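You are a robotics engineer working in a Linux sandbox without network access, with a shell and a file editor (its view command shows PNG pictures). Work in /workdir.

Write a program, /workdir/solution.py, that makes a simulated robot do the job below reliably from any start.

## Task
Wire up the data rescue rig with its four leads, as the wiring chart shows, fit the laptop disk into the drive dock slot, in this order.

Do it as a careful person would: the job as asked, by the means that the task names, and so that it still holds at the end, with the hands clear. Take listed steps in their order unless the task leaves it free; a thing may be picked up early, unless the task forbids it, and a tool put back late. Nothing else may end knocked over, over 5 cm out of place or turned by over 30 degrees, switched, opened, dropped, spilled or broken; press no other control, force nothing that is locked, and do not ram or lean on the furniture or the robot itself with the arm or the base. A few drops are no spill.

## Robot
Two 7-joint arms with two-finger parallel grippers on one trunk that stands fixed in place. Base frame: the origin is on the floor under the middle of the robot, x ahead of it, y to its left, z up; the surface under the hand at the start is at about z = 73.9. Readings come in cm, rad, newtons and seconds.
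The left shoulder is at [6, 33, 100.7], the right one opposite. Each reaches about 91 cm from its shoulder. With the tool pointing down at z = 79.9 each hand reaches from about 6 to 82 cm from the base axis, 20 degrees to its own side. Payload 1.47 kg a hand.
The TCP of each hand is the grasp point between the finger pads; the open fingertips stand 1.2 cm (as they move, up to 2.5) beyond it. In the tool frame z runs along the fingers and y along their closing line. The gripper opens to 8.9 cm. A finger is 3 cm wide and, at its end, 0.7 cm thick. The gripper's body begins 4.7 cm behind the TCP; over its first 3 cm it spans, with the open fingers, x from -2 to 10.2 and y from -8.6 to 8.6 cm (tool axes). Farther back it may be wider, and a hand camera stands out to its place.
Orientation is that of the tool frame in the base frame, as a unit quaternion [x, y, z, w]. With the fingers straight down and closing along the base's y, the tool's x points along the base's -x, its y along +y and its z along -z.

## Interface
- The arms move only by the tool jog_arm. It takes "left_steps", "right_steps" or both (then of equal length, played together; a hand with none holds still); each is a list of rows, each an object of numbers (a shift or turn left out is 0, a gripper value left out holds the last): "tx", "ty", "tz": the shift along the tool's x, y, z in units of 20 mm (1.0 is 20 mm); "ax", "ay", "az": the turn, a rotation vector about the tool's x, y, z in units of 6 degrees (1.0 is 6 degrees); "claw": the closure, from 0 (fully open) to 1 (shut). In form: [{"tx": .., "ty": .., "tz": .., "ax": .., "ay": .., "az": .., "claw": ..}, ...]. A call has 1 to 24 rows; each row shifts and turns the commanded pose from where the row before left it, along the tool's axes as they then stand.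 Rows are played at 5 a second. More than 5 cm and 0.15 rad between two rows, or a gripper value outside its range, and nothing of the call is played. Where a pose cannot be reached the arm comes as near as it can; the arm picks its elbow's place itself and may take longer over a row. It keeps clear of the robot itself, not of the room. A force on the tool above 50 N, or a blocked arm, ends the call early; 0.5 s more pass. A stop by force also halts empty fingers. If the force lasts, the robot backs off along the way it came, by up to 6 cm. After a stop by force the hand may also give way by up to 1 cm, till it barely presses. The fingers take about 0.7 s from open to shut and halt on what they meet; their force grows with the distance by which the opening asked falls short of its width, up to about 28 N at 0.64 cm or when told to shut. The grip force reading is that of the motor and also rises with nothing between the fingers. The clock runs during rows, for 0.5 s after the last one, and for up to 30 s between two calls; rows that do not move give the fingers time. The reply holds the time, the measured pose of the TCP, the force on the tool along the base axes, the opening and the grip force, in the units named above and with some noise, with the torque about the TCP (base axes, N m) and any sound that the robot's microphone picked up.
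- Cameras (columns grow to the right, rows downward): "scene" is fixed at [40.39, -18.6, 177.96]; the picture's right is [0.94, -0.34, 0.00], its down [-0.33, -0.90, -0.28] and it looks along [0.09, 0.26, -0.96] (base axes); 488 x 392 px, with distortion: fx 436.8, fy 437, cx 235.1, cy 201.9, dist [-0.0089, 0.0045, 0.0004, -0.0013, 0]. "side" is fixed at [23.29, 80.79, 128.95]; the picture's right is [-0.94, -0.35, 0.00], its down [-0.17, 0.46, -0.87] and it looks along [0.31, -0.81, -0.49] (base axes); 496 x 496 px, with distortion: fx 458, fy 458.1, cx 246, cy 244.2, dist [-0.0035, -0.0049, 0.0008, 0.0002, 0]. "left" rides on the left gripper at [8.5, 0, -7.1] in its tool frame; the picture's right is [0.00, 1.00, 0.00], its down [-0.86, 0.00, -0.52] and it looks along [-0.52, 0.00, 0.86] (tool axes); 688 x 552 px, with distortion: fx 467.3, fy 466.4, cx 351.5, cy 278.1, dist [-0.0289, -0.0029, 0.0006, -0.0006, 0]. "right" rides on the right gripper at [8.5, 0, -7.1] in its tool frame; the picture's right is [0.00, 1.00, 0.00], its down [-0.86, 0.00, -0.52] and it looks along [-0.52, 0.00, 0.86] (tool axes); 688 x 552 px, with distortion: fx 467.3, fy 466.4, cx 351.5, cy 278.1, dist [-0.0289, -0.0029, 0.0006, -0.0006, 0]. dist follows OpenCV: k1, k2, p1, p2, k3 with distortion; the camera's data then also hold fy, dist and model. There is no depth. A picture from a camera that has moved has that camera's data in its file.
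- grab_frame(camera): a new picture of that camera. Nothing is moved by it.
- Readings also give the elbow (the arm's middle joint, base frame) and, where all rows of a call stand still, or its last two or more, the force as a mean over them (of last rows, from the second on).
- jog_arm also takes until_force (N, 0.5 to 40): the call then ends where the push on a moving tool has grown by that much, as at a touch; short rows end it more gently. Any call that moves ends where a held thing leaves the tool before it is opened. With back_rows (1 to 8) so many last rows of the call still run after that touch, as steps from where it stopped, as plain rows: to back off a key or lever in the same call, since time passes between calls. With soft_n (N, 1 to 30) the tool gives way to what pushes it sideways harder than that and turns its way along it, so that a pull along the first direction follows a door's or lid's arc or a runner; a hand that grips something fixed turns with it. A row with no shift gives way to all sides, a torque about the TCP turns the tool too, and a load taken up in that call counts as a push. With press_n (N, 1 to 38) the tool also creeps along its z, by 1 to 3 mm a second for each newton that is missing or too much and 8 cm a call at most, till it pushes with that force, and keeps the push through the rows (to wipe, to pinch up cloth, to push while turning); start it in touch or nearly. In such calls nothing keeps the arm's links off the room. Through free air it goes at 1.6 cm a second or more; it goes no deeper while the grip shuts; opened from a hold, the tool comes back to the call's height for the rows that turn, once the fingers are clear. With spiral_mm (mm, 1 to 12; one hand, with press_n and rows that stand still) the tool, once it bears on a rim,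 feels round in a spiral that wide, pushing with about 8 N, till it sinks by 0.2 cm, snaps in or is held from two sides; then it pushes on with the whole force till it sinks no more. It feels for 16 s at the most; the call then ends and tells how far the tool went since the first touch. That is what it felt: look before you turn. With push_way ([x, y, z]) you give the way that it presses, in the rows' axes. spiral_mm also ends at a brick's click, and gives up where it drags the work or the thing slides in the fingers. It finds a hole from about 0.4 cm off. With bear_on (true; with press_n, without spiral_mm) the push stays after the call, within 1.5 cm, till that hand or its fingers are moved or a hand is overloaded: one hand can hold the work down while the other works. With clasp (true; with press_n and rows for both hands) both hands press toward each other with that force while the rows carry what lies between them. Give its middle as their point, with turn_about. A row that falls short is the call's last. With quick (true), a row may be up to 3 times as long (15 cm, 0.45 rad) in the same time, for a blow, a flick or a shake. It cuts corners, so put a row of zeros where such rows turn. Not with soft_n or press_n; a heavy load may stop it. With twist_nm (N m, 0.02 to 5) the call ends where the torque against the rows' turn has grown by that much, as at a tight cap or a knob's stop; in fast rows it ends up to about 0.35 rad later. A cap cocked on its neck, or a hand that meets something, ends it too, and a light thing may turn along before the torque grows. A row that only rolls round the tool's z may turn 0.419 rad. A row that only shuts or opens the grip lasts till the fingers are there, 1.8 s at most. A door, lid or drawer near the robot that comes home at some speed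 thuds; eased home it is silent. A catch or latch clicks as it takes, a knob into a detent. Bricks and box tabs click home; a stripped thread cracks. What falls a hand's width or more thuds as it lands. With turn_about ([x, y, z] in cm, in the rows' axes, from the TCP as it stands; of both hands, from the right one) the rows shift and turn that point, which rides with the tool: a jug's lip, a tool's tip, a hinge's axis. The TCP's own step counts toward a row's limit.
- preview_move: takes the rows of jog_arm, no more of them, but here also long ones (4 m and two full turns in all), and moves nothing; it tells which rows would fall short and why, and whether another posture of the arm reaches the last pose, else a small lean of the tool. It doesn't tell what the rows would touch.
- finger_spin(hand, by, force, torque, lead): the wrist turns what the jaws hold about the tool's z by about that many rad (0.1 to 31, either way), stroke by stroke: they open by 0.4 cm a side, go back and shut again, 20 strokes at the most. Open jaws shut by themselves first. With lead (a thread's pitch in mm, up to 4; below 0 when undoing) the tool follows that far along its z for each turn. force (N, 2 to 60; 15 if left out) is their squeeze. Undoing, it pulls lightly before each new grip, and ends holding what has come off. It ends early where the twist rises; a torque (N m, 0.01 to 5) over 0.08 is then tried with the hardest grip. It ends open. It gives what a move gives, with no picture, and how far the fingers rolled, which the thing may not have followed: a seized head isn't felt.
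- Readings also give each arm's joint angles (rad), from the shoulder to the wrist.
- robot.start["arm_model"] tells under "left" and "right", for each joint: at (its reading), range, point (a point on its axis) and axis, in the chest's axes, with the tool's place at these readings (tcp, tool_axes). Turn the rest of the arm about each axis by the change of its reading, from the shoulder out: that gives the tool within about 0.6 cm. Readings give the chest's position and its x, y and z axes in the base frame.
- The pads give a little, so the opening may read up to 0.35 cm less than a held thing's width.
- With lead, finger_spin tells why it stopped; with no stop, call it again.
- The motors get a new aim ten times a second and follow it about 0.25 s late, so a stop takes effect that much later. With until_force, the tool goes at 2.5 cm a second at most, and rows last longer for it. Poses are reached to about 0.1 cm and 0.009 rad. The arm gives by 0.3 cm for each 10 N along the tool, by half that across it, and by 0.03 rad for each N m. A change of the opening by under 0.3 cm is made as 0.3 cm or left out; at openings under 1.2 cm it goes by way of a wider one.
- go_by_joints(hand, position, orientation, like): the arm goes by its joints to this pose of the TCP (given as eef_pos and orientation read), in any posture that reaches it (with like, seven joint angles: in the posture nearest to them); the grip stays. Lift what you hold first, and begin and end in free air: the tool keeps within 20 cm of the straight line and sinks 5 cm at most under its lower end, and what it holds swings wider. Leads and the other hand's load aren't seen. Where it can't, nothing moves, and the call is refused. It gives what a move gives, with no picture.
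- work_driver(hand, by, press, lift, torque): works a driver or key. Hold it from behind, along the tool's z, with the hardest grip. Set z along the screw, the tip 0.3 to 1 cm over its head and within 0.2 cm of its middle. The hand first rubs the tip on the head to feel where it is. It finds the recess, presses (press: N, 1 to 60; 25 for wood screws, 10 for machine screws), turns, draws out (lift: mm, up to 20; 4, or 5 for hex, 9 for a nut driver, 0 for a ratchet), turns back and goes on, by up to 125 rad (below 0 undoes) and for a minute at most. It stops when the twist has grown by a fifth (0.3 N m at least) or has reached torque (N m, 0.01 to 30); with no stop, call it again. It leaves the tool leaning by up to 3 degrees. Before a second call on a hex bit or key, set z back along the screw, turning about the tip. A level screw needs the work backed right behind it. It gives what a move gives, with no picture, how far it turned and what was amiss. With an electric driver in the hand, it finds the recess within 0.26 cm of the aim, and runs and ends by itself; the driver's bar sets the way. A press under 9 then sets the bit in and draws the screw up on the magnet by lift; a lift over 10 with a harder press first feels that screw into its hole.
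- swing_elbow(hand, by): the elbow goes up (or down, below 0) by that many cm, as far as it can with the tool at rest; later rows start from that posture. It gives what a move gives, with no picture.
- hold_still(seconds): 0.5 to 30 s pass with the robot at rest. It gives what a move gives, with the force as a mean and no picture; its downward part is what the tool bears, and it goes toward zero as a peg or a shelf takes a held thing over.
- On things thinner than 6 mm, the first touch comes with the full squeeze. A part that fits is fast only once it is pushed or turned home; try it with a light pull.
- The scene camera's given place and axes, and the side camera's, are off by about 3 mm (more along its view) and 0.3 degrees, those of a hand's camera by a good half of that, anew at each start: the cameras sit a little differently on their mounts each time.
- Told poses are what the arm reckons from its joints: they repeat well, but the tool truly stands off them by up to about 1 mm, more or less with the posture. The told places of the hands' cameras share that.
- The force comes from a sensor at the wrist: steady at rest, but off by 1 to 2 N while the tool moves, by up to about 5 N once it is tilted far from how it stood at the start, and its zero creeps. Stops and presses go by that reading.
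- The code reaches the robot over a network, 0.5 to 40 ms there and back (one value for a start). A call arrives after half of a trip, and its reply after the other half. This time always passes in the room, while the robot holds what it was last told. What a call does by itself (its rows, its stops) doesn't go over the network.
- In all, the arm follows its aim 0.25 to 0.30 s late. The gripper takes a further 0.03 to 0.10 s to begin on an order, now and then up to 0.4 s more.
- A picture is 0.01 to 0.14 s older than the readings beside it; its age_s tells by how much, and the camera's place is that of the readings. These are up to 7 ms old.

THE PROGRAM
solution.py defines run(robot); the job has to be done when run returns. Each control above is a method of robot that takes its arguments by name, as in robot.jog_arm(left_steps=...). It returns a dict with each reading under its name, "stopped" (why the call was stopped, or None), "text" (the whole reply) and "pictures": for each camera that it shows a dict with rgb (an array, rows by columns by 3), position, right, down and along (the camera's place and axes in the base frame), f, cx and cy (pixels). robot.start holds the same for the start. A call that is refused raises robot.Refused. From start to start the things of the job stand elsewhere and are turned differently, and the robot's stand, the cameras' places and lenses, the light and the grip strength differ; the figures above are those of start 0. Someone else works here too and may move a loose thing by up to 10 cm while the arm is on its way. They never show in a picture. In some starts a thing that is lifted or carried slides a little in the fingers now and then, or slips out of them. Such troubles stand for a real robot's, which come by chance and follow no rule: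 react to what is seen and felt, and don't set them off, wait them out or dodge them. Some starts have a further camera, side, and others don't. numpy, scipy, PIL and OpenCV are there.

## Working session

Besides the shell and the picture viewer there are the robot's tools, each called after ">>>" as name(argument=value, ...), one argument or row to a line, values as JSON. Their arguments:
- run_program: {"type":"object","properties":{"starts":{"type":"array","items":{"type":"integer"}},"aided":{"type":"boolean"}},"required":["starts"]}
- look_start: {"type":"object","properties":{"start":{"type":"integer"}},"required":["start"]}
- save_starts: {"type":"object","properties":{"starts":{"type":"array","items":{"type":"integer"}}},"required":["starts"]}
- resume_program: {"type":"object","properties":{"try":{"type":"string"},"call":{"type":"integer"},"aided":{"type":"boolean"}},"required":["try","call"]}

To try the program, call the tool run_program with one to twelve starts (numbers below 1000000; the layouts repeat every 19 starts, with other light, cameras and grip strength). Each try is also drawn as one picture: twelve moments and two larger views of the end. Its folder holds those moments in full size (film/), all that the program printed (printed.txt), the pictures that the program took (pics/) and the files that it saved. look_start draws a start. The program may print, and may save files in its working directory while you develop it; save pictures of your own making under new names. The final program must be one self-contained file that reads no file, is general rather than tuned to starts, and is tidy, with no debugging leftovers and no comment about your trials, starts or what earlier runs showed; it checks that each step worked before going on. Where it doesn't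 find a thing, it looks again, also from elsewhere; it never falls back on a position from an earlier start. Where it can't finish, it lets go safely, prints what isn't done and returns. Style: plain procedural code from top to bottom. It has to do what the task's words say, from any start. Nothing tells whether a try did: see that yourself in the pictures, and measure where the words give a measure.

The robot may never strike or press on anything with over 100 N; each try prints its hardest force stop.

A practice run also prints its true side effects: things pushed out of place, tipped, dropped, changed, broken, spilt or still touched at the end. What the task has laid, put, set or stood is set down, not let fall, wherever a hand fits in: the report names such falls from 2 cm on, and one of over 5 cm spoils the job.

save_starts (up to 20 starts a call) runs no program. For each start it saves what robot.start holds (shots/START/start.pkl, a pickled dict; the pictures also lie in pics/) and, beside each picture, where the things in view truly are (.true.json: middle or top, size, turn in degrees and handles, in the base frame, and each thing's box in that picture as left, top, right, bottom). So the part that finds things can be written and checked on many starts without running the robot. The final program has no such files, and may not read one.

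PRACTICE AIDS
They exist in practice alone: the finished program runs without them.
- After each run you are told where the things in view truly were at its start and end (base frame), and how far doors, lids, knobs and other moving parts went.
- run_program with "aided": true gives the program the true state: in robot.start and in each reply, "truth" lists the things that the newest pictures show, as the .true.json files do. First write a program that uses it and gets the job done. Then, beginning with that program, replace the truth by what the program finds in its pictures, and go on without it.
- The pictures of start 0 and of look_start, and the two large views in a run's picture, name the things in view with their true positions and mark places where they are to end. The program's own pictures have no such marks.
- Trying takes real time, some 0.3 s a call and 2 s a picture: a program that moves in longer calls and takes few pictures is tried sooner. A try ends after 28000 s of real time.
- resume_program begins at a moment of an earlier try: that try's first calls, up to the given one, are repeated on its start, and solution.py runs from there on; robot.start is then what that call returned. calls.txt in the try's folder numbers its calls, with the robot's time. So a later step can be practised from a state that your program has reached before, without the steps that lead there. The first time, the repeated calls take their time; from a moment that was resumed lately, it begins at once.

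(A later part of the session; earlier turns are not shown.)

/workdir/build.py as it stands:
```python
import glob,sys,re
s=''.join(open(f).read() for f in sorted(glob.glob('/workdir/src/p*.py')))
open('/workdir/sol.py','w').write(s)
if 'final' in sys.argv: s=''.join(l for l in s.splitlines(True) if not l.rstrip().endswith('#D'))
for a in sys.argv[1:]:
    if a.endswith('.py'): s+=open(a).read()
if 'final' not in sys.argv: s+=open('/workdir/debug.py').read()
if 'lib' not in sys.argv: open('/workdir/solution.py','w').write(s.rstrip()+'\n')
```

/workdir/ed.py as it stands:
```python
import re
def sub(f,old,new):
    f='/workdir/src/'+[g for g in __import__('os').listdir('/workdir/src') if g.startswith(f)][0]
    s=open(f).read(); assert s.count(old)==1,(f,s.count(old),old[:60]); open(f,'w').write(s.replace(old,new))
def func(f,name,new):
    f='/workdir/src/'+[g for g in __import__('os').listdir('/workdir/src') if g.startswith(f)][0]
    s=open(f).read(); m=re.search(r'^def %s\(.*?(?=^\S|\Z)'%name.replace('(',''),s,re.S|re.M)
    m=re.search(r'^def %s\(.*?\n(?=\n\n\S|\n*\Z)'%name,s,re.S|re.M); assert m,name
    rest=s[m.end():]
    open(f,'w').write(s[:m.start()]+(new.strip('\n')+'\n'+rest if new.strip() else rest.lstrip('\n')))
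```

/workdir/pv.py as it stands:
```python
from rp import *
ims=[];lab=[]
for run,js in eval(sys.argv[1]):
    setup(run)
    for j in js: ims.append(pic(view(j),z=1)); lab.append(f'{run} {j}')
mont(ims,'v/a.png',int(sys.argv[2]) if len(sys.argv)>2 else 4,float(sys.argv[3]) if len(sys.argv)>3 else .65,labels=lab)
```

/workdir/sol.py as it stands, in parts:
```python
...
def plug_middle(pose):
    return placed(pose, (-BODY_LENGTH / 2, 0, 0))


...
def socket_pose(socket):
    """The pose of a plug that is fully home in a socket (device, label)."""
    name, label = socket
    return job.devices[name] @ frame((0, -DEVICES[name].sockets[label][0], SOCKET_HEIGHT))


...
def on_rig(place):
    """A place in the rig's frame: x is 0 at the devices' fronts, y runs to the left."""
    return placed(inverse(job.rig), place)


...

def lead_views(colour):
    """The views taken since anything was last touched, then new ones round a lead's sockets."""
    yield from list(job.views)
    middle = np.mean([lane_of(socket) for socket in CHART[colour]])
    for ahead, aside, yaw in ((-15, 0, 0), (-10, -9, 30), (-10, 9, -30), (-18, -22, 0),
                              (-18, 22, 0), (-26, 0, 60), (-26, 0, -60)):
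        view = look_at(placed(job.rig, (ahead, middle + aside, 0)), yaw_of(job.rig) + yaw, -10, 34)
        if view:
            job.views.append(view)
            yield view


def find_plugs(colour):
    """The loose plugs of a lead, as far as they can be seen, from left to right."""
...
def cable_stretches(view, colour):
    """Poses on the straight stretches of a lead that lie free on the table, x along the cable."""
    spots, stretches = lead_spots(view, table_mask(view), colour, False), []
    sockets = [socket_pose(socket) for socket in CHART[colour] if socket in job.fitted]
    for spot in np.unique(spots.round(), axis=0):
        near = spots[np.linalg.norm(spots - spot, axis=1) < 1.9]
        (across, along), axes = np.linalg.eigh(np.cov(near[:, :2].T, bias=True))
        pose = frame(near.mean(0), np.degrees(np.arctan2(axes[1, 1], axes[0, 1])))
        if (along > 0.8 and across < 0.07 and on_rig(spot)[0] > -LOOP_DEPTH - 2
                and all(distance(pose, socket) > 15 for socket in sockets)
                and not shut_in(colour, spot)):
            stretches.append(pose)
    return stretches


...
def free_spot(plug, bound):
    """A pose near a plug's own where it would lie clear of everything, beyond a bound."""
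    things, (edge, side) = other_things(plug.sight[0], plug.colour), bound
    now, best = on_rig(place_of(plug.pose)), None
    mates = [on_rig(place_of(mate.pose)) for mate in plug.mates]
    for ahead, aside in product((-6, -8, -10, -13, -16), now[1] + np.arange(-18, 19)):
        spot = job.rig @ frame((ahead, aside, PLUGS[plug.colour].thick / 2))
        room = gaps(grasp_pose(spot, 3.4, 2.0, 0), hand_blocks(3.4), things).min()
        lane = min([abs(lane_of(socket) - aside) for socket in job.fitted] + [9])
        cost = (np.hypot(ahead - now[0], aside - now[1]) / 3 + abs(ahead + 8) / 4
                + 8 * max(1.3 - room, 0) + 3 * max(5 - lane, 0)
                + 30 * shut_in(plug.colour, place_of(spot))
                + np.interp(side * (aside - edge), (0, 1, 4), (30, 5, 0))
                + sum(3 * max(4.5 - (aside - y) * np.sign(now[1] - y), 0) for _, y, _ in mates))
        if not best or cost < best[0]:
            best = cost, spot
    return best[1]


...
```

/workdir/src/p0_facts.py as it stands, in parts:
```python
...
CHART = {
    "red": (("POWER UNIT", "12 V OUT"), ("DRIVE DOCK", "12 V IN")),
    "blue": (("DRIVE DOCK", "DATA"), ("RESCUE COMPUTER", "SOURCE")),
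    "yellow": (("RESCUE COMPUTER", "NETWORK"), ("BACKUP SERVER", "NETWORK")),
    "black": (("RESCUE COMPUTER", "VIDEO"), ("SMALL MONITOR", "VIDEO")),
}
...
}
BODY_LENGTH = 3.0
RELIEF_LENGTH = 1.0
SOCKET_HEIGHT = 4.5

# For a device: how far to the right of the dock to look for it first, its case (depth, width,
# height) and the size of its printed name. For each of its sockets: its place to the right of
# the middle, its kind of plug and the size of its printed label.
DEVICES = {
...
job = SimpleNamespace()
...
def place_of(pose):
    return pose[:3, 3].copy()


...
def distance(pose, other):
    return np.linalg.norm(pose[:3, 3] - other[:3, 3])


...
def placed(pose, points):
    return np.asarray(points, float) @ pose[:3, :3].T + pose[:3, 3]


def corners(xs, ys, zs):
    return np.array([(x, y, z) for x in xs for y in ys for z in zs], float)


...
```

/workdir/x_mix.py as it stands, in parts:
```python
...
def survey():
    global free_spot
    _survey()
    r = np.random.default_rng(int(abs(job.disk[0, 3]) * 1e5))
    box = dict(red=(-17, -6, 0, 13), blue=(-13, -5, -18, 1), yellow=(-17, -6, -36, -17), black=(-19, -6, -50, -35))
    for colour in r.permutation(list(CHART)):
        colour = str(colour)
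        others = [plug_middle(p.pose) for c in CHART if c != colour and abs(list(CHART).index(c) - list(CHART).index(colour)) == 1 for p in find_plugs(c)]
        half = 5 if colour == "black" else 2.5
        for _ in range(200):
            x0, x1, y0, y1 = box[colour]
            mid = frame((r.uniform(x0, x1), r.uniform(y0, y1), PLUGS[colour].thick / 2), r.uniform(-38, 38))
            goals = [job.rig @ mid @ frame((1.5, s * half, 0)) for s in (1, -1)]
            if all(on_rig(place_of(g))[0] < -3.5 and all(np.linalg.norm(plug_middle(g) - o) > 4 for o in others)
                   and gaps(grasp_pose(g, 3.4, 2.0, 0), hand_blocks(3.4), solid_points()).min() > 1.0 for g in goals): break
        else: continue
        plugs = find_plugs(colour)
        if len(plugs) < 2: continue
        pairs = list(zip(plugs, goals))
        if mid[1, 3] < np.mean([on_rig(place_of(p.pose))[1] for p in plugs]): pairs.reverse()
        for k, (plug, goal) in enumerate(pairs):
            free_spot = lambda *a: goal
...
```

View /workdir/v/a.png

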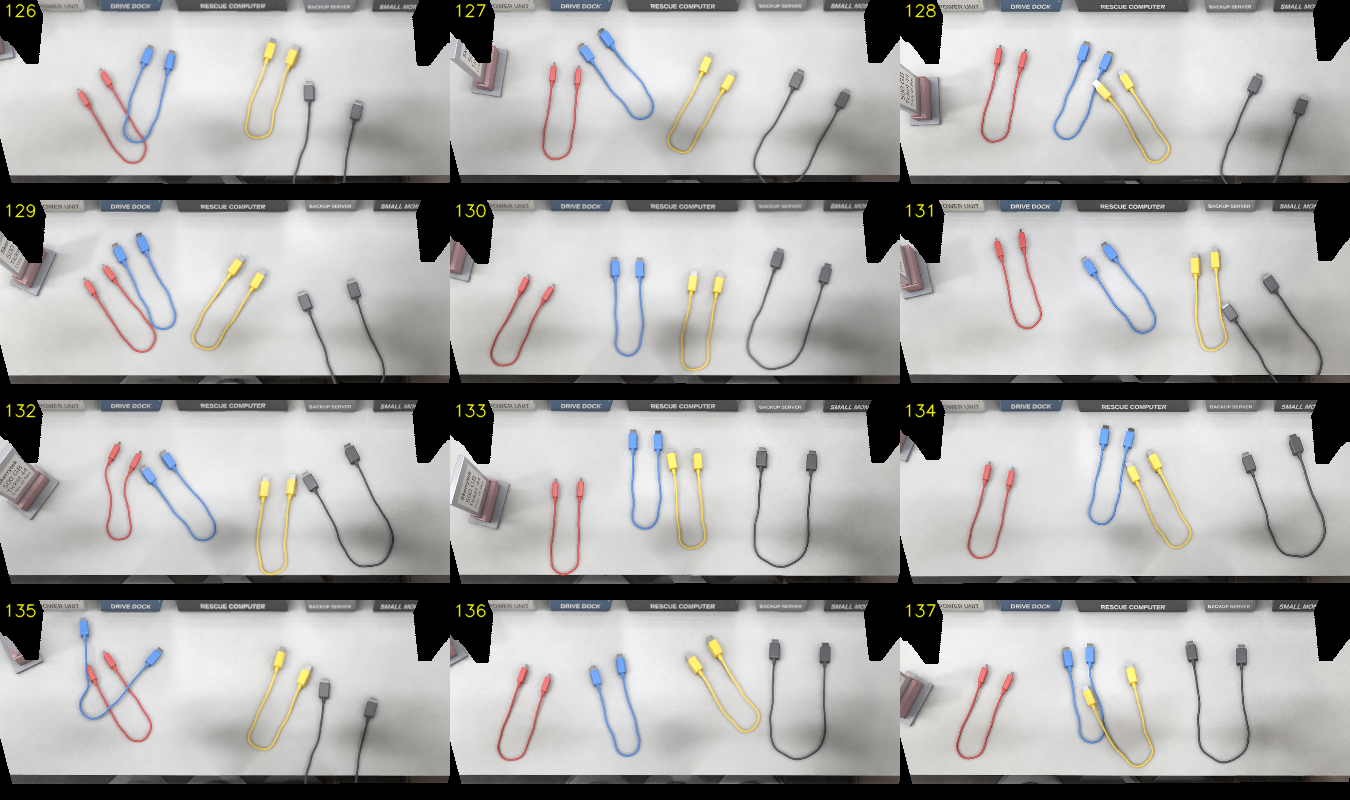

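```bash
cd /workdir && sed -n '/^#[0-9]*disk/,/MIXED/p' runs/034_start135/printed.txt | grep -v "again\|held" | cut -c1-170 | head -30; echo; grep -n -B9 -A8 "is caught" runs/034_start137/printed.txt | cut -c1-170
```

```text
#7disk [52.8  26.   77.05] [55.6  27.61 75.41] 109.6 0.95
#8 found blue [(array([-8.68, -9.67]), 21, 1.88), (array([-10.3 ,  -5.13]), 21, 1.85)]
#9 found black [(array([-13.44, -42.81]), -17, 1.93), (array([-15.21, -52.67]), -16, 1.9)]
 found yellow [(array([ -7.31, -31.62]), 10, 1.83), (array([ -5.79, -36.42]), 10, 1.79)]
  grasp right -1 (2.0, 0, 0, 1.5, 0, 3.9) False 0.9
  gripped above 0.14 excess 0.00 27.4
#13 found yellow [(array([ -8.25, -29.93]), -1, 1.84), (array([ -6.  , -36.58]), -10, 1.8)]
  grasp right -1 (2.0, 0, 0, 1.5, 0, 2.5) False 0.2
  gripped above 0.15 excess 0.00 28.1
#17 found yellow [(array([ -8.72, -30.04]), -22, 1.83), (array([-12.25, -35.31]), -30, 1.83)]
 found black [(array([-13.49, -42.76]), -19, 1.99), (array([-15.19, -52.64]), -16, 1.96)]
  grasp right -1 (2.0, 0, 0, 1.5, 0, 9.0) False 0.2
  gripped above 0.14 excess -0.01 28.0
#21 found black [(array([-14.65, -39.01]), -17, 1.96), (array([-15.21, -52.66]), -16, 1.93)]
  grasp right -1 (2.0, 0, 0, 1.5, 0, 9.0) False 1.6
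  gripped above 0.15 excess -0.01 27.8
#25 found red [(array([-10.97,   0.78]), 23, 1.84), (array([-13.55,   5.08]), 25, 1.72)]
#26 found yellow [(array([ -8.7 , -30.04]), -22, 1.84), (array([-12.25, -35.33]), -31, 1.84)]
 found blue [(array([-10.35,  -5.15]), 21, 1.93), (array([-8.75, -9.67]), 21, 1.77)]
  grasp right -1 (2.0, 0, 0, 1.5, 0, 6.7) False 0.2
  gripped above 0.14 excess -0.03 28.1
#30 found blue [(array([-5.62, -1.67]), -40, 1.86), (array([ -8.01, -10.43]), -40, 1.83)]
  grasp right -1 (2.0, 0, 0, 1.5, 0, 4.6) False 0.0
  gripped above 0.17 excess -0.03 28.2
#34 found blue [(array([-5.52, -1.53]), -37, 1.84), (array([-8.8 , -6.05]), -43, 1.83)]
 found red [(array([-10.82,   0.87]), 24, 1.62), (array([-13.48,   5.14]), 26, 1.42)]
  grasp left -1 (3.2, 10, 0, 1.5, 0, 9.0) False 5.4
  gripped above 0.20 excess -0.02 28.1
  put down early 4.042825766191484 [-0.5  0.1 -0.5]
#39 found red [(array([-10.58,   0.61]), 11, 1.77), (array([-11.44,   8.37]), 16, 1.46)]

96- found black [(array([ -8.13, -47.69]), 5, 1.8)]
97-#64 found blue [(array([ -7.37, -11.68]), 21, 1.94), (array([-8.32, -6.98]), 18, 1.83)]
98-595 MOVE yellow ('RESCUE COMPUTER', 'NETWORK')
99-#65  again [-0.07  0.21  0.49] 1.59 free [ 0.    0.02 -1.15] 1.0
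100-  grasp left -1 (0.2, 0, 0, 1.5, 0, 9.0) False 4.9
101-#66  again [ 0.02 -0.02 -0.06] 1.52 free [-0.01  0.03 -0.86] 0.97
102-  gripped above 0.09 excess 0.03 27.9
103-#67  held [-0.17  0.86 -1.7 ] 0.29 [353.23 350.32]
104-  pull [  6.8 -12.2   0.8]
105:Note: the yellow lead is caught
106-#68 found yellow [(array([-15.4 , -11.13]), 50, 1.42)]
107- found black [(array([ -8.13, -47.7 ]), 6, 1.81)]
108-#69 found blue [(array([-8.59, -6.95]), 21, 1.87), (array([ -7.23, -11.8 ]), 22, 1.86)]
109-644 MOVE blue None
110-#70  again [0.07 0.01 0.45] 1.83 free [-0.08  0.14 -1.66] 1.0
111-  grasp right -1 (2.0, 0, 0, 1.5, 0, 3.9) False 0.7
112-#71  again [ 0.    0.01 -0.18] 1.85 free [-0.01  0.04 -1.86] 1.0
113-  gripped above 0.15 excess 0.03 28.1
```

```bash
cd /workdir && sed -n '/^#39/,/MIXED/p' runs/034_start135/printed.txt | cut -c1-170; python pv.py "(('034*135',(38,39,41,42)),('034*137',(65,66,67,68)))" 4 0.5
```

```text
#39 found red [(array([-10.58,   0.61]), 11, 1.77), (array([-11.44,   8.37]), 16, 1.46)]
#40  again [0.09 0.05 0.21] 1.73 free [-0.03  0.04  1.06] 1.0
  grasp left -1 (2.0, -10, 0, 0.7, 0, 5.4) False 1.1
#41  again [ 0.01 -0.01 -0.27] 1.47 free [ 0.02  0.01 -2.03] 0.99
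  gripped above 0.15 excess 0.02 27.9
#42  held [ 0.17  0.1  -8.88] 0.82 [350.43 388.93]
MIXED 43
```

View /workdir/v/a.png

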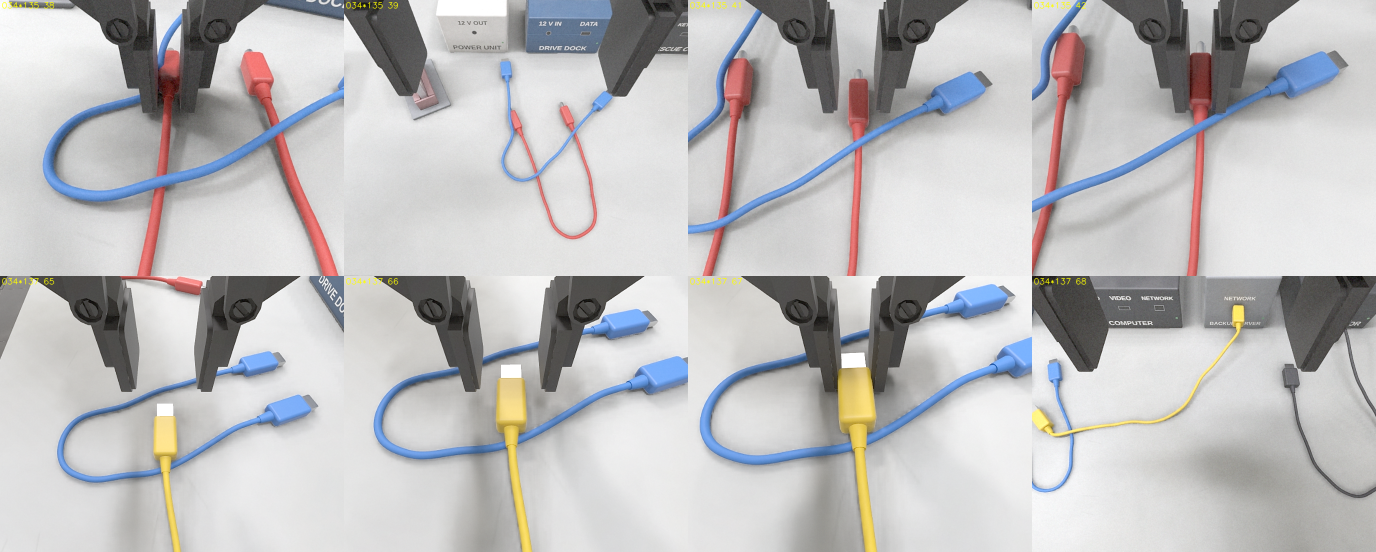

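```bash
cd /workdir && python - <<'E'
from ed import *
sub('p0','''BODY_LENGTH = 3.0
''','''BODY_LENGTH = 3.0
''')
sub('p0','''SOCKET_HEIGHT = 4.5
''','''SOCKET_HEIGHT = 4.5

# How far apart a lead's two plugs may be while its cable is still slack.
SPANS = {"red": 22.0, "blue": 22.0, "yellow": 22.0, "black": 34.0}
''')
sub('p5','''    mates = [on_rig(place_of(mate.pose)) for mate in plug.mates]
''','''    mates = [on_rig(place_of(mate.pose)) for mate in plug.mates]
    anchors = fitted_ends(plug.colour)
''')
sub('p5','''                + np.interp(side * (aside - edge), (0, 1, 4), (30, 5, 0))
''','''                + np.interp(side * (aside - edge), (0, 1, 4), (30, 5, 0))
                + sum(10 * max(distance(spot, end) - SPANS[plug.colour], 0) for end in anchors)
''')
sub('p5','''    sockets = [socket_pose(socket) for socket in CHART[colour] if socket in job.fitted]
''','')
sub('p5','''all(distance(pose, socket) > 15 for socket in sockets)''','''all(distance(pose, end) > 15 for end in fitted_ends(colour))''')
sub('p4','''def lead_views(colour):''','''def fitted_ends(colour):
    return [socket_pose(socket) for socket in CHART[colour] if socket in job.fitted]


def lead_views(colour):''')
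s=open('x_mix.py').read()
s=s.replace('''        others = [plug_middle(p.pose) for c in CHART if c != colour and abs(list(CHART).index(c) - list(CHART).index(colour)) == 1 for p in find_plugs(c)]
''','''        near = [p for c in CHART if abs(list(CHART).index(c) - list(CHART).index(colour)) == 1 for p in find_plugs(c)]
        others = [plug_middle(p.pose) for p in near]
        line = lambda pose, n: placed(pose, corners(-np.arange(n), [0], [0]))
        settled = [line(p.pose, 18) for p in near if p.colour in moved]
        moved.append(colour)
''').replace('''    for colour in r.permutation''','''    moved = []
    for colour in r.permutation''').replace('for _ in range(200):','for n in range(400):').replace('''            if all(on_rig(place_of(g))[0] < -3.5''','''            if settled and n < 300 and min(np.linalg.norm(line(g, 16)[:, None] - np.vstack(settled), axis=2).min() for g in goals) > 1: continue
            if all(on_rig(place_of(g))[0] < -3.0''').replace("- o) > 4 for","- o) > 3 for").replace("blue=(-13, -5,","blue=(-14, -4,")
open('x_mix.py','w').write(s)
E
python build.py x_mix.py && python -c "import solution"
```

```text
(no output)
```

>>> run_program(
  starts=[138,139,140,141,142,143,144,145,146,147,148,149],
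)

```text
start 138: the program ran to its end; ended at 951 s after 719 calls; force stops 0; side effects: none; picture: runs/035_start138/film.png
truly, at the start (base frame, cm): red power lead middle [42.1, 17.3, 75.3]; red power plug middle [52.1, 21.6, 75.6], turned -80.0 degrees; red power plug middle [52.9, 16.7, 75.6], turned -80.0 degrees; blue data lead middle [39.4, -8.9, 75.2]; blue data plug middle [49.3, -4.3, 75.5], turned -78.0 degrees; blue data plug middle [50.3, -9.2, 75.5], turned -78.0 degrees; yellow network lead middle [37.1, -25.3, 75.3]; yellow network plug middle [47.8, -22.4, 75.7], turned -88.0 degrees; yellow network plug middle [48.0, -27.4, 75.7], turned -88.0 degrees; black video lead middle [35.1, -40.9, 75.2]; black video plug middle [48.3, -35.7, 75.5], turned -89.0 degrees; black video plug middle [48.4, -45.7, 75.5], turned -89.0 degrees; laptop disk middle [38.0, 29.4, 80.7], turned -22.0 degrees; drive dock slot top [64.2, 8.6, 79.4], turned -94.0 degrees; drive stand middle [38.0, 29.4, 76.3], turned -22.0 degrees; return label middle [47.8, 54.3, 82.5], turned -94.0 degrees
truly, at the end (base frame, cm): red power lead middle [48.3, 18.1, 77.4]; red power plug middle [58.7, 23.0, 79.5], turned -94.0 degrees; red power plug middle [58.0, 11.9, 79.5], turned -94.0 degrees; blue data lead middle [47.1, 1.9, 77.5]; blue data plug middle [57.6, 6.3, 79.5], turned -94.0 degrees; blue data plug middle [56.9, -3.6, 79.4], turned -94.0 degrees; yellow network lead middle [45.5, -24.3, 77.4]; yellow network plug middle [56.1, -19.2, 79.5], turned -93.0 degrees; yellow network plug middle [55.4, -30.8, 79.5], turned -94.0 degrees; black video lead middle [45.0, -29.2, 77.5]; black video plug middle [56.3, -14.0, 79.5], turned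 -94.0 degrees; black video plug middle [54.2, -45.8, 79.4], turned -94.0 degrees; laptop disk middle [64.2, 8.6, 84.4], turned -94.0 degrees; drive dock slot top [64.2, 8.6, 79.4], turned -94.0 degrees; drive stand middle [38.0, 29.5, 76.3], turned -22.0 degrees; return label middle [47.8, 54.3, 82.5], turned -94.0 degrees

start 139: the program ran to its end; ended at 937 s after 709 calls; force stops 0; side effects: none; picture: runs/035_start139/film.png
truly, at the start (base frame, cm): red power lead middle [48.3, 22.8, 75.0]; red power plug middle [58.5, 26.8, 75.3], turned -82.0 degrees; red power plug middle [59.2, 21.8, 75.3], turned -82.0 degrees; blue data lead middle [47.6, 5.7, 74.9]; blue data plug middle [57.3, 0.6, 75.2], turned -131.0 degrees; blue data plug middle [54.0, -3.2, 75.2], turned -131.0 degrees; yellow network lead middle [44.9, -14.9, 75.0]; yellow network plug middle [55.8, -12.7, 75.4], turned -91.0 degrees; yellow network plug middle [55.7, -17.7, 75.4], turned -91.0 degrees; black video lead middle [34.0, -26.7, 74.9]; black video plug middle [48.0, -24.3, 75.2], turned -101.0 degrees; black video plug middle [46.1, -34.1, 75.2], turned -101.0 degrees; laptop disk middle [50.8, 39.2, 80.4], turned 5.0 degrees; drive dock slot top [72.3, 13.3, 79.1], turned -97.0 degrees; drive stand middle [50.8, 39.2, 76.0], turned 5.0 degrees
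truly, at the end (base frame, cm): red power lead middle [56.8, 23.6, 77.2]; red power plug middle [67.5, 28.0, 79.2], turned -97.0 degrees; red power plug middle [66.2, 16.8, 79.1], turned -97.0 degrees; blue data lead middle [54.8, 7.6, 77.2]; blue data plug middle [65.5, 11.3, 79.2], turned -97.0 degrees; blue data plug middle [64.4, 1.5, 79.1], turned -97.0 degrees; yellow network lead middle [51.8, -18.6, 77.1]; yellow network plug middle [62.7, -14.1, 79.2], turned -97.0 degrees; yellow network plug middle [61.3, -25.7, 79.2], turned -97.0 degrees; black video lead middle [51.0, -23.5, 77.2]; black video plug middle [63.1, -8.9, 79.2], turned -96.0 degrees; black video plug middle [59.3, -40.5, 79.1], turned -97.0 degrees; laptop disk middle [72.2, 13.2, 84.1], turned -97.0 degrees; drive dock slot top [72.3, 13.3, 79.1], turned -97.0 degrees; drive stand middle [50.7, 39.2, 76.0], turned 5.0 degrees; return label middle [58.3, 59.8, 82.2], turned -97.0 degrees

start 140: the program ran to its end; ended at 1219 s after 833 calls; force stops 0; side effects: none; picture: runs/035_start140/film.png
truly, at the start (base frame, cm): red power lead middle [39.2, 9.9, 73.7]; red power plug middle [49.8, 12.4, 74.0], turned -90.0 degrees; red power plug middle [49.8, 7.4, 74.0], turned -90.0 degrees; blue data lead middle [53.5, 5.6, 73.6]; blue data plug middle [61.9, 12.9, 73.9], turned -66.0 degrees; blue data plug middle [63.9, 8.3, 73.9], turned -66.0 degrees; yellow network lead middle [56.7, -21.4, 73.7]; yellow network plug middle [64.2, -13.2, 74.1], turned -56.0 degrees; yellow network plug middle [67.0, -17.4, 74.1], turned -56.0 degrees; black video lead middle [46.8, -38.4, 73.6]; black video plug middle [55.9, -27.5, 73.9], turned -61.0 degrees;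 black video plug middle [60.8, -36.2, 73.9], turned -61.0 degrees; laptop disk middle [49.9, 32.0, 79.1], turned 35.0 degrees; drive dock slot top [73.9, 11.8, 77.8], turned -84.0 degrees; drive stand middle [49.9, 32.0, 74.7], turned 35.0 degrees; return label middle [49.6, 53.8, 80.9], turned -84.0 degrees
truly, at the end (base frame, cm): red power lead middle [56.5, 18.3, 75.9]; red power plug middle [65.9, 25.0, 77.9], turned -84.0 degrees; red power plug middle [67.2, 13.8, 77.9], turned -84.0 degrees; blue data lead middle [58.3, 1.7, 75.9]; blue data plug middle [67.8, 8.2, 77.9], turned -84.0 degrees; blue data plug middle [68.9, -1.6, 77.8], turned -84.0 degrees; yellow network lead middle [61.3, -24.0, 75.8]; yellow network plug middle [70.9, -17.1, 77.9], turned -83.0 degrees; yellow network plug middle [72.2, -28.7, 77.9], turned -84.0 degrees; black video lead middle [61.7, -28.9, 75.9]; black video plug middle [70.1, -11.9, 77.9], turned -83.0 degrees; black video plug middle [73.7, -43.6, 77.8], turned -84.0 degrees; laptop disk middle [47.3, 25.7, 76.9], turned -174.0 degrees; drive dock slot top [73.9, 11.8, 77.8], turned -84.0 degrees; return label middle [49.6, 53.8, 80.9], turned -84.0 degrees; drive stand middle [49.9, 32.0, 74.7], turned 35.0 degrees

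start 141: the program ran to its end; ended at 994 s after 759 calls; force stops 0; side effects: none; picture: runs/035_start141/film.png
truly, at the start (base frame, cm): red power lead middle [45.8, 17.2, 74.6]; red power plug middle [56.6, 19.1, 74.9], turned -94.0 degrees; red power plug middle [56.3, 14.1, 74.9], turned -94.0 degrees; blue data lead middle [41.2, 4.3, 74.6]; blue data plug middle [49.3, 11.7, 74.8], turned -61.0 degrees; blue data plug middle [51.8, 7.3, 74.8], turned -61.0 degrees; yellow network lead middle [43.4, -18.5, 74.6]; yellow network plug middle [54.4, -17.4, 75.0], turned -98.0 degrees; yellow network plug middle [53.8, -22.4, 75.0], turned -98.0 degrees; black video lead middle [38.2, -30.5, 74.5]; black video plug middle [51.7, -26.1, 74.8], turned -93.0 degrees; black video plug middle [51.3, -36.1, 74.8], turned -93.0 degrees; laptop disk middle [49.1, 36.7, 80.0], turned 18.0 degrees; drive dock slot top [67.3, 14.1, 78.7], turned -91.0 degrees; drive stand middle [49.1, 36.7, 75.7], turned 18.0 degrees
truly, at the end (base frame, cm): red power lead middle [50.9, 22.4, 76.7]; red power plug middle [61.0, 28.2, 78.8], turned -90.0 degrees; red power plug middle [60.8, 17.0, 78.8], turned -91.0 degrees; blue data lead middle [50.5, 6.6, 76.8]; blue data plug middle [60.8, 11.4, 78.8], turned -90.0 degrees; blue data plug middle [60.7, 1.5, 78.8], turned -91.0 degrees; yellow network lead middle [50.4, -19.8, 76.7]; yellow network plug middle [60.7, -14.1, 78.8], turned -90.0 degrees; yellow network plug middle [60.6, -25.8, 78.8], turned -91.0 degrees; black video lead middle [50.1, -24.8, 76.8]; black video plug middle [60.5, -8.9, 78.8], turned -90.0 degrees; black video plug middle [60.2, -40.8, 78.8], turned -91.0 degrees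; laptop disk middle [67.2, 14.1, 83.7], turned -91.0 degrees; drive dock slot top [67.3, 14.1, 78.7], turned -91.0 degrees; drive stand middle [49.1, 36.7, 75.7], turned 18.0 degrees; return label middle [48.4, 58.9, 81.8], turned -91.0 degrees

start 142: the program ran to its end; ended at 1544 s after 1071 calls; force stops 0; side effects: none; picture: runs/035_start142/film.png
truly, at the start (base frame, cm): red power lead middle [38.8, 30.7, 74.4]; red power plug middle [49.9, 31.6, 74.7], turned -109.0 degrees; red power plug middle [48.3, 26.9, 74.7], turned -109.0 degrees; blue data lead middle [38.5, 21.0, 74.4]; blue data plug middle [48.5, 16.7, 74.6], turned -126.0 degrees; blue data plug middle [45.6, 12.6, 74.6], turned -126.0 degrees; yellow network lead middle [38.9, -14.6, 74.7]; yellow network plug middle [47.5, -7.2, 74.8], turned -64.0 degrees; yellow network plug middle [49.6, -11.9, 74.8], turned -61.0 degrees; black video lead middle [34.7, -17.3, 74.4]; black video plug middle [48.4, -20.1, 74.7], turned -117.0 degrees; black video plug middle [43.8, -28.0, 74.7], turned -118.0 degrees; laptop disk middle [36.1, 36.2, 79.8], turned -5.0 degrees; drive dock slot top [62.3, 16.8, 78.5], turned -95.0 degrees; wiring chart middle [82.0, -3.6, 91.2], turned -98.0 degrees; drive stand middle [36.1, 36.2, 75.5], turned -5.0 degrees
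truly, at the end (base frame, cm): red power lead middle [46.6, 25.2, 76.5]; red power plug middle [57.0, 31.2, 78.6], turned -95.0 degrees; red power plug middle [56.1, 20.1, 78.6], turned -95.0 degrees; blue data lead middle [45.0, 10.4, 76.7]; blue data plug middle [55.6, 14.5, 78.6], turned -95.0 degrees; blue data plug middle [54.8, 4.6, 78.6], turned -95.0 degrees; yellow network lead middle [43.0, -15.9, 76.5]; yellow network plug middle [53.7, -10.9, 78.6], turned -94.0 degrees; yellow network plug middle [52.7, -22.6, 78.6], turned -96.0 degrees; black video lead middle [45.5, -20.6, 77.8]; black video plug middle [53.9, -5.7, 78.6], turned -94.0 degrees; black video plug middle [51.2, -37.4, 78.6], turned -99.0 degrees; laptop disk middle [62.3, 16.7, 83.5], turned -95.0 degrees; drive dock slot top [62.3, 16.8, 78.5], turned -95.0 degrees; drive stand middle [36.2, 36.2, 75.5], turned -5.0 degrees; return label middle [46.6, 62.7, 81.7], turned -95.0 degrees

start 143: the program ran to its end; ended at 1035 s after 764 calls; force stops 0; side effects: none; picture: runs/035_start143/film.png
truly, at the start (base frame, cm): red power lead middle [40.9, 24.5, 75.1]; red power plug middle [51.1, 28.3, 75.4], turned -83.0 degrees; red power plug middle [51.8, 23.4, 75.4], turned -83.0 degrees; blue data lead middle [42.9, 5.6, 75.1]; blue data plug middle [52.1, 11.5, 75.3], turned -71.0 degrees; blue data plug middle [53.8, 6.8, 75.3], turned -70.0 degrees; yellow network lead middle [38.8, -12.5, 75.1]; yellow network plug middle [49.8, -14.4, 75.5], turned -113.0 degrees; yellow network plug middle [47.8, -19.0, 75.5], turned -113.0 degrees; black video lead middle [28.3, -35.3, 75.0]; black video plug middle [38.9, -26.0, 75.3], turned -69.0 degrees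; black video plug middle [42.4, -35.4, 75.3], turned -69.0 degrees; laptop disk middle [45.0, 41.9, 80.5], turned 28.0 degrees; drive dock slot top [63.6, 16.0, 79.2], turned -92.0 degrees; drive stand middle [45.0, 41.9, 76.2], turned 28.0 degrees; return label middle [45.8, 61.2, 82.3], turned -92.0 degrees
truly, at the end (base frame, cm): red power lead middle [47.4, 25.0, 77.3]; red power plug middle [57.7, 30.3, 79.3], turned -92.0 degrees; red power plug middle [57.3, 19.1, 79.3], turned -92.0 degrees; blue data lead middle [46.7, 8.9, 77.3]; blue data plug middle [57.1, 13.5, 79.3], turned -92.0 degrees; blue data plug middle [56.7, 3.6, 79.3], turned -92.0 degrees; yellow network lead middle [45.9, -17.5, 77.2]; yellow network plug middle [56.4, -12.0, 79.3], turned -92.0 degrees; yellow network plug middle [56.0, -23.7, 79.3], turned -92.0 degrees; black video lead middle [45.5, -22.4, 77.3]; black video plug middle [56.4, -6.8, 79.3], turned -92.0 degrees; black video plug middle [55.2, -38.7, 79.3], turned -92.0 degrees; laptop disk middle [63.7, 16.1, 84.2], turned -92.0 degrees; drive dock slot top [63.6, 16.0, 79.2], turned -92.0 degrees; drive stand middle [44.9, 41.9, 76.2], turned 28.0 degrees; return label middle [45.8, 61.2, 82.3], turned -92.0 degrees

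start 144: the program ran to its end; ended at 1006 s after 768 calls; force stops 0; side effects: none; picture: runs/035_start144/film.png
truly, at the start (base frame, cm): red power lead middle [42.2, 16.1, 73.9]; red power plug middle [52.1, 20.7, 74.2], turned -78.0 degrees; red power plug middle [53.2, 15.8, 74.2], turned -78.0 degrees; blue data lead middle [43.7, 2.7, 74.0]; blue data plug middle [53.2, 8.0, 74.1], turned -73.0 degrees; blue data plug middle [54.6, 3.2, 74.1], turned -73.0 degrees; yellow network lead middle [37.2, -1.8, 74.0]; yellow network plug middle [47.8, -4.6, 74.3], turned -120.0 degrees; yellow network plug middle [45.6, -9.1, 74.3], turned -118.0 degrees; black video lead middle [41.1, -27.3, 73.9]; black video plug middle [55.2, -28.9, 74.2], turned -117.0 degrees; black video plug middle [50.7, -37.8, 74.2], turned -117.0 degrees; laptop disk middle [55.8, 38.4, 79.3], turned -1.0 degrees; drive dock slot top [69.7, 15.7, 78.0], turned -92.0 degrees; drive stand middle [55.8, 38.4, 75.0], turned -1.0 degrees
truly, at the end (base frame, cm): red power lead middle [53.4, 24.6, 76.1]; red power plug middle [63.7, 29.9, 78.1], turned -92.0 degrees; red power plug middle [63.4, 18.7, 78.1], turned -92.0 degrees; blue data lead middle [52.9, 7.6, 76.3]; blue data plug middle [63.2, 13.1, 78.1], turned -92.0 degrees; blue data plug middle [62.9, 3.2, 78.1], turned -91.0 degrees; yellow network lead middle [52.5, -16.9, 76.0]; yellow network plug middle [62.7, -12.4, 78.1], turned -92.0 degrees; yellow network plug middle [62.4, -24.1, 78.1], turned -92.0 degrees; black video lead middle [51.9, -22.9, 76.0]; black video plug middle [62.6, -7.2, 78.1], turned -91.0 degrees; black video plug middle [61.8, -39.0, 78.1], turned -92.0 degrees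; laptop disk middle [69.7, 15.7, 83.0], turned -92.0 degrees; drive dock slot top [69.7, 15.7, 78.0], turned -92.0 degrees; drive stand middle [55.8, 38.4, 75.0], turned -1.0 degrees; return label middle [51.5, 60.7, 81.2], turned -92.0 degrees

start 145: the program ran to its end; ended at 967 s after 719 calls; force stops 0; side effects: none; picture: runs/035_start145/film.png
truly, at the start (base frame, cm): red power lead middle [42.3, 27.1, 73.3]; red power plug middle [52.7, 30.2, 73.6], turned -87.0 degrees; red power plug middle [53.0, 25.2, 73.6], turned -87.0 degrees; blue data lead middle [41.7, 9.4, 73.3]; blue data plug middle [49.3, 17.3, 73.5], turned -57.0 degrees; blue data plug middle [52.0, 13.1, 73.5], turned -57.0 degrees; yellow network lead middle [45.6, -9.2, 73.4]; yellow network plug middle [56.7, -9.1, 73.7], turned -103.0 degrees; yellow network plug middle [55.6, -14.0, 73.7], turned -103.0 degrees; black video lead middle [38.5, -31.1, 73.3]; black video plug middle [49.7, -22.5, 73.6], turned -73.0 degrees; black video plug middle [52.6, -32.0, 73.6], turned -73.0 degrees; laptop disk middle [51.8, 43.6, 78.7], turned 17.0 degrees; drive dock slot top [65.2, 17.9, 77.4], turned -84.0 degrees; drive stand middle [51.8, 43.6, 74.4], turned 17.0 degrees; return label middle [41.1, 60.0, 80.6], turned -84.0 degrees
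truly, at the end (base frame, cm): red power lead middle [47.9, 24.4, 75.5]; red power plug middle [57.3, 31.1, 77.5], turned -83.0 degrees; red power plug middle [58.5, 19.9, 77.5], turned -84.0 degrees; blue data lead middle [49.5, 8.3, 75.6]; blue data plug middle [59.1, 14.3, 77.5], turned -83.0 degrees; blue data plug middle [60.2, 4.5, 77.5], turned -84.0 degrees; yellow network lead middle [52.6, -17.9, 75.4]; yellow network plug middle [62.1, -11.0, 77.5], turned -84.0 degrees; yellow network plug middle [63.4, -22.6, 77.5], turned -84.0 degrees; black video lead middle [52.9, -22.8, 75.6]; black video plug middle [61.4, -5.8, 77.5], turned -83.0 degrees; black video plug middle [64.9, -37.5, 77.5], turned -84.0 degrees; laptop disk middle [65.3, 17.8, 82.4], turned -84.0 degrees; drive dock slot top [65.2, 17.9, 77.4], turned -84.0 degrees; return label middle [41.1, 60.0, 80.6], turned -84.0 degrees; drive stand middle [51.7, 43.6, 74.4], turned 17.0 degrees

start 146: the program ran to its end; ended at 1268 s after 880 calls; force stops 0; side effects: none; picture: runs/035_start146/film.png
truly, at the start (base frame, cm): red power lead middle [44.3, 22.7, 73.8]; red power plug middle [55.2, 22.7, 74.1], turned -103.0 degrees; red power plug middle [54.1, 17.9, 74.1], turned -103.0 degrees; blue data lead middle [53.3, 7.7, 73.8]; blue data plug middle [63.7, 11.3, 74.0], turned -84.0 degrees; blue data plug middle [64.2, 6.3, 74.0], turned -84.0 degrees; yellow network lead middle [49.1, -14.0, 73.8]; yellow network plug middle [60.5, -15.9, 74.2], turned -110.0 degrees; yellow network plug middle [57.8, -20.0, 74.2], turned -108.0 degrees; black video lead middle [38.6, -22.3, 73.8]; black video plug middle [51.7, -26.8, 74.0], turned -129.0 degrees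; black video plug middle [45.9, -34.7, 74.0], turned -130.0 degrees; laptop disk middle [59.0, 33.0, 79.2], turned -16.0 degrees; drive dock slot top [74.3, 12.9, 77.9], turned -97.0 degrees; drive stand middle [59.0, 33.0, 74.9], turned -16.0 degrees
truly, at the end (base frame, cm): red power lead middle [58.8, 23.2, 76.0]; red power plug middle [69.5, 27.6, 78.0], turned -96.0 degrees; red power plug middle [68.2, 16.5, 78.0], turned -97.0 degrees; blue data lead middle [56.8, 7.2, 76.0]; blue data plug middle [67.5, 10.9, 78.0], turned -97.0 degrees; blue data plug middle [66.4, 1.1, 78.0], turned -97.0 degrees; yellow network lead middle [53.9, -19.0, 75.9]; yellow network plug middle [64.8, -14.4, 78.0], turned -96.0 degrees; yellow network plug middle [63.4, -26.0, 78.0], turned -97.0 degrees; black video lead middle [53.1, -23.9, 76.0]; black video plug middle [65.2, -9.2, 78.0], turned -96.0 degrees; black video plug middle [61.4, -40.9, 78.0], turned -97.0 degrees; laptop disk middle [74.2, 13.0, 82.9], turned -97.0 degrees; drive dock slot top [74.3, 12.9, 77.9], turned -97.0 degrees; drive stand middle [58.9, 33.0, 74.9], turned -16.0 degrees; return label middle [60.2, 59.4, 81.0], turned -97.0 degrees

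start 147: the program ran to its end; ended at 1003 s after 752 calls; force stops 0; side effects: none; picture: runs/035_start147/film.png
truly, at the start (base frame, cm): red power lead middle [47.9, 23.5, 74.0]; red power plug middle [58.3, 26.7, 74.3], turned -86.0 degrees; red power plug middle [58.7, 21.7, 74.3], turned -86.0 degrees; blue data lead middle [48.6, 3.7, 74.0]; blue data plug middle [59.5, 3.5, 74.2], turned -104.0 degrees; blue data plug middle [58.3, -1.3, 74.2], turned -104.0 degrees; yellow network lead middle [47.9, -24.3, 74.1]; yellow network plug middle [56.0, -16.7, 74.4], turned -60.0 degrees; yellow network plug middle [58.5, -21.0, 74.4], turned -60.0 degrees; black video lead middle [44.3, -43.1, 74.0]; black video plug middle [53.3, -32.2, 74.3], turned -60.0 degrees; black video plug middle [58.3, -40.9, 74.3], turned -60.0 degrees; laptop disk middle [50.3, 32.8, 79.4], turned -1.0 degrees; drive dock slot top [72.7, 10.5, 78.1], turned -93.0 degrees; drive stand middle [50.3, 32.8, 75.1], turned -1.0 degrees; return label middle [55.4, 55.9, 81.3], turned -93.0 degrees
truly, at the end (base frame, cm): red power lead middle [56.6, 19.7, 76.2]; red power plug middle [66.9, 24.8, 78.2], turned -92.0 degrees; red power plug middle [66.4, 13.6, 78.2], turned -93.0 degrees; blue data lead middle [55.7, 3.5, 76.2]; blue data plug middle [66.2, 8.0, 78.2], turned -93.0 degrees; blue data plug middle [65.7, -1.8, 78.2], turned -93.0 degrees; yellow network lead middle [54.7, -22.8, 76.1]; yellow network plug middle [65.2, -17.4, 78.2], turned -92.0 degrees; yellow network plug middle [64.7, -29.1, 78.2], turned -93.0 degrees; black video lead middle [54.2, -27.7, 76.1]; black video plug middle [65.2, -12.2, 78.1], turned -93.0 degrees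; black video plug middle [63.8, -44.1, 78.2], turned -93.0 degrees; laptop disk middle [72.7, 10.5, 83.1], turned -93.0 degrees; drive dock slot top [72.7, 10.5, 78.1], turned -93.0 degrees; drive stand middle [50.2, 32.8, 75.1], turned -1.0 degrees; return label middle [55.4, 55.9, 81.3], turned -93.0 degrees

start 148: the program ran to its end; ended at 1046 s after 784 calls; force stops 0; side effects: none; picture: runs/035_start148/film.png
truly, at the start (base frame, cm): red power lead middle [34.8, 29.2, 73.4]; red power plug middle [44.7, 24.6, 73.7], turned -128.0 degrees; red power plug middle [41.6, 20.7, 73.7], turned -128.0 degrees; blue data lead middle [41.8, 8.7, 73.4]; blue data plug middle [51.8, 13.1, 73.6], turned -79.0 degrees; blue data plug middle [52.7, 8.2, 73.6], turned -79.0 degrees; yellow network lead middle [31.5, -1.4, 73.4]; yellow network plug middle [42.7, -0.9, 73.8], turned -100.0 degrees; yellow network plug middle [41.7, -5.8, 73.8], turned -100.0 degrees; black video lead middle [30.0, -28.5, 73.3]; black video plug middle [41.0, -19.5, 73.6], turned -71.0 degrees; black video plug middle [44.2, -29.0, 73.6], turned -71.0 degrees; laptop disk middle [46.7, 39.8, 78.8], turned -24.0 degrees; drive dock slot top [63.6, 20.3, 77.5], turned -90.0 degrees; drive stand middle [46.7, 39.8, 74.5], turned -24.0 degrees
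truly, at the end (base frame, cm): red power lead middle [47.0, 28.7, 75.6]; red power plug middle [57.1, 34.3, 77.6], turned -90.0 degrees; red power plug middle [57.1, 23.1, 77.6], turned -90.0 degrees; blue data lead middle [46.9, 12.6, 75.6]; blue data plug middle [57.1, 17.5, 77.6], turned -90.0 degrees; blue data plug middle [57.1, 7.7, 77.6], turned -90.0 degrees; yellow network lead middle [47.1, -13.8, 75.5]; yellow network plug middle [57.3, -8.0, 77.6], turned -90.0 degrees; yellow network plug middle [57.3, -19.7, 77.6], turned -91.0 degrees; black video lead middle [46.9, -18.8, 75.6]; black video plug middle [57.1, -2.8, 77.6], turned -89.0 degrees; black video plug middle [57.2, -34.7, 77.6], turned -90.0 degrees; laptop disk middle [63.5, 20.4, 82.5], turned -90.0 degrees; drive dock slot top [63.6, 20.3, 77.5], turned -90.0 degrees; drive stand middle [46.6, 39.8, 74.5], turned -24.0 degrees; label feeder middle [49.2, 64.8, 76.8], turned -90.0 degrees

start 149: the program ran to its end; ended at 938 s after 711 calls; force stops 0; side effects: none; picture: runs/035_start149/film.png
truly, at the start (base frame, cm): red power lead middle [44.4, 20.7, 74.1]; red power plug middle [52.4, 28.1, 74.4], turned -61.0 degrees; red power plug middle [54.9, 23.7, 74.4], turned -61.0 degrees; blue data lead middle [42.4, 7.4, 74.1]; blue data plug middle [53.2, 6.1, 74.3], turned -110.0 degrees; blue data plug middle [51.5, 1.4, 74.3], turned -110.0 degrees; yellow network lead middle [38.7, -7.1, 74.2]; yellow network plug middle [49.5, -4.3, 74.5], turned -88.0 degrees; yellow network plug middle [49.6, -9.3, 74.5], turned -88.0 degrees; black video lead middle [41.8, -26.9, 74.1]; black video plug middle [55.0, -21.6, 74.4], turned -89.0 degrees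; black video plug middle [55.2, -31.6, 74.4], turned -89.0 degrees; laptop disk middle [54.1, 40.6, 79.5], turned -16.0 degrees; drive dock slot top [67.7, 16.0, 78.2], turned -92.0 degrees; drive stand middle [54.1, 40.6, 75.2], turned -16.0 degrees
truly, at the end (base frame, cm): red power lead middle [51.5, 24.9, 76.3]; red power plug middle [61.7, 30.2, 78.3], turned -92.0 degrees; red power plug middle [61.4, 19.0, 78.3], turned -92.0 degrees; blue data lead middle [50.8, 8.8, 76.4]; blue data plug middle [61.1, 13.4, 78.3], turned -92.0 degrees; blue data plug middle [60.8, 3.5, 78.3], turned -92.0 degrees; yellow network lead middle [50.0, -17.6, 76.3]; yellow network plug middle [60.5, -12.1, 78.3], turned -92.0 degrees; yellow network plug middle [60.1, -23.8, 78.3], turned -92.0 degrees; black video lead middle [49.6, -22.5, 76.3]; black video plug middle [60.4, -6.9, 78.3], turned -91.0 degrees; black video plug middle [59.3, -38.7, 78.3], turned -93.0 degrees; laptop disk middle [67.6, 15.9, 83.2], turned -92.0 degrees; drive dock slot top [67.7, 16.0, 78.2], turned -92.0 degrees; drive stand middle [54.1, 40.6, 75.2], turned -16.0 degrees; return label middle [49.8, 61.1, 81.4], turned -92.0 degrees
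```

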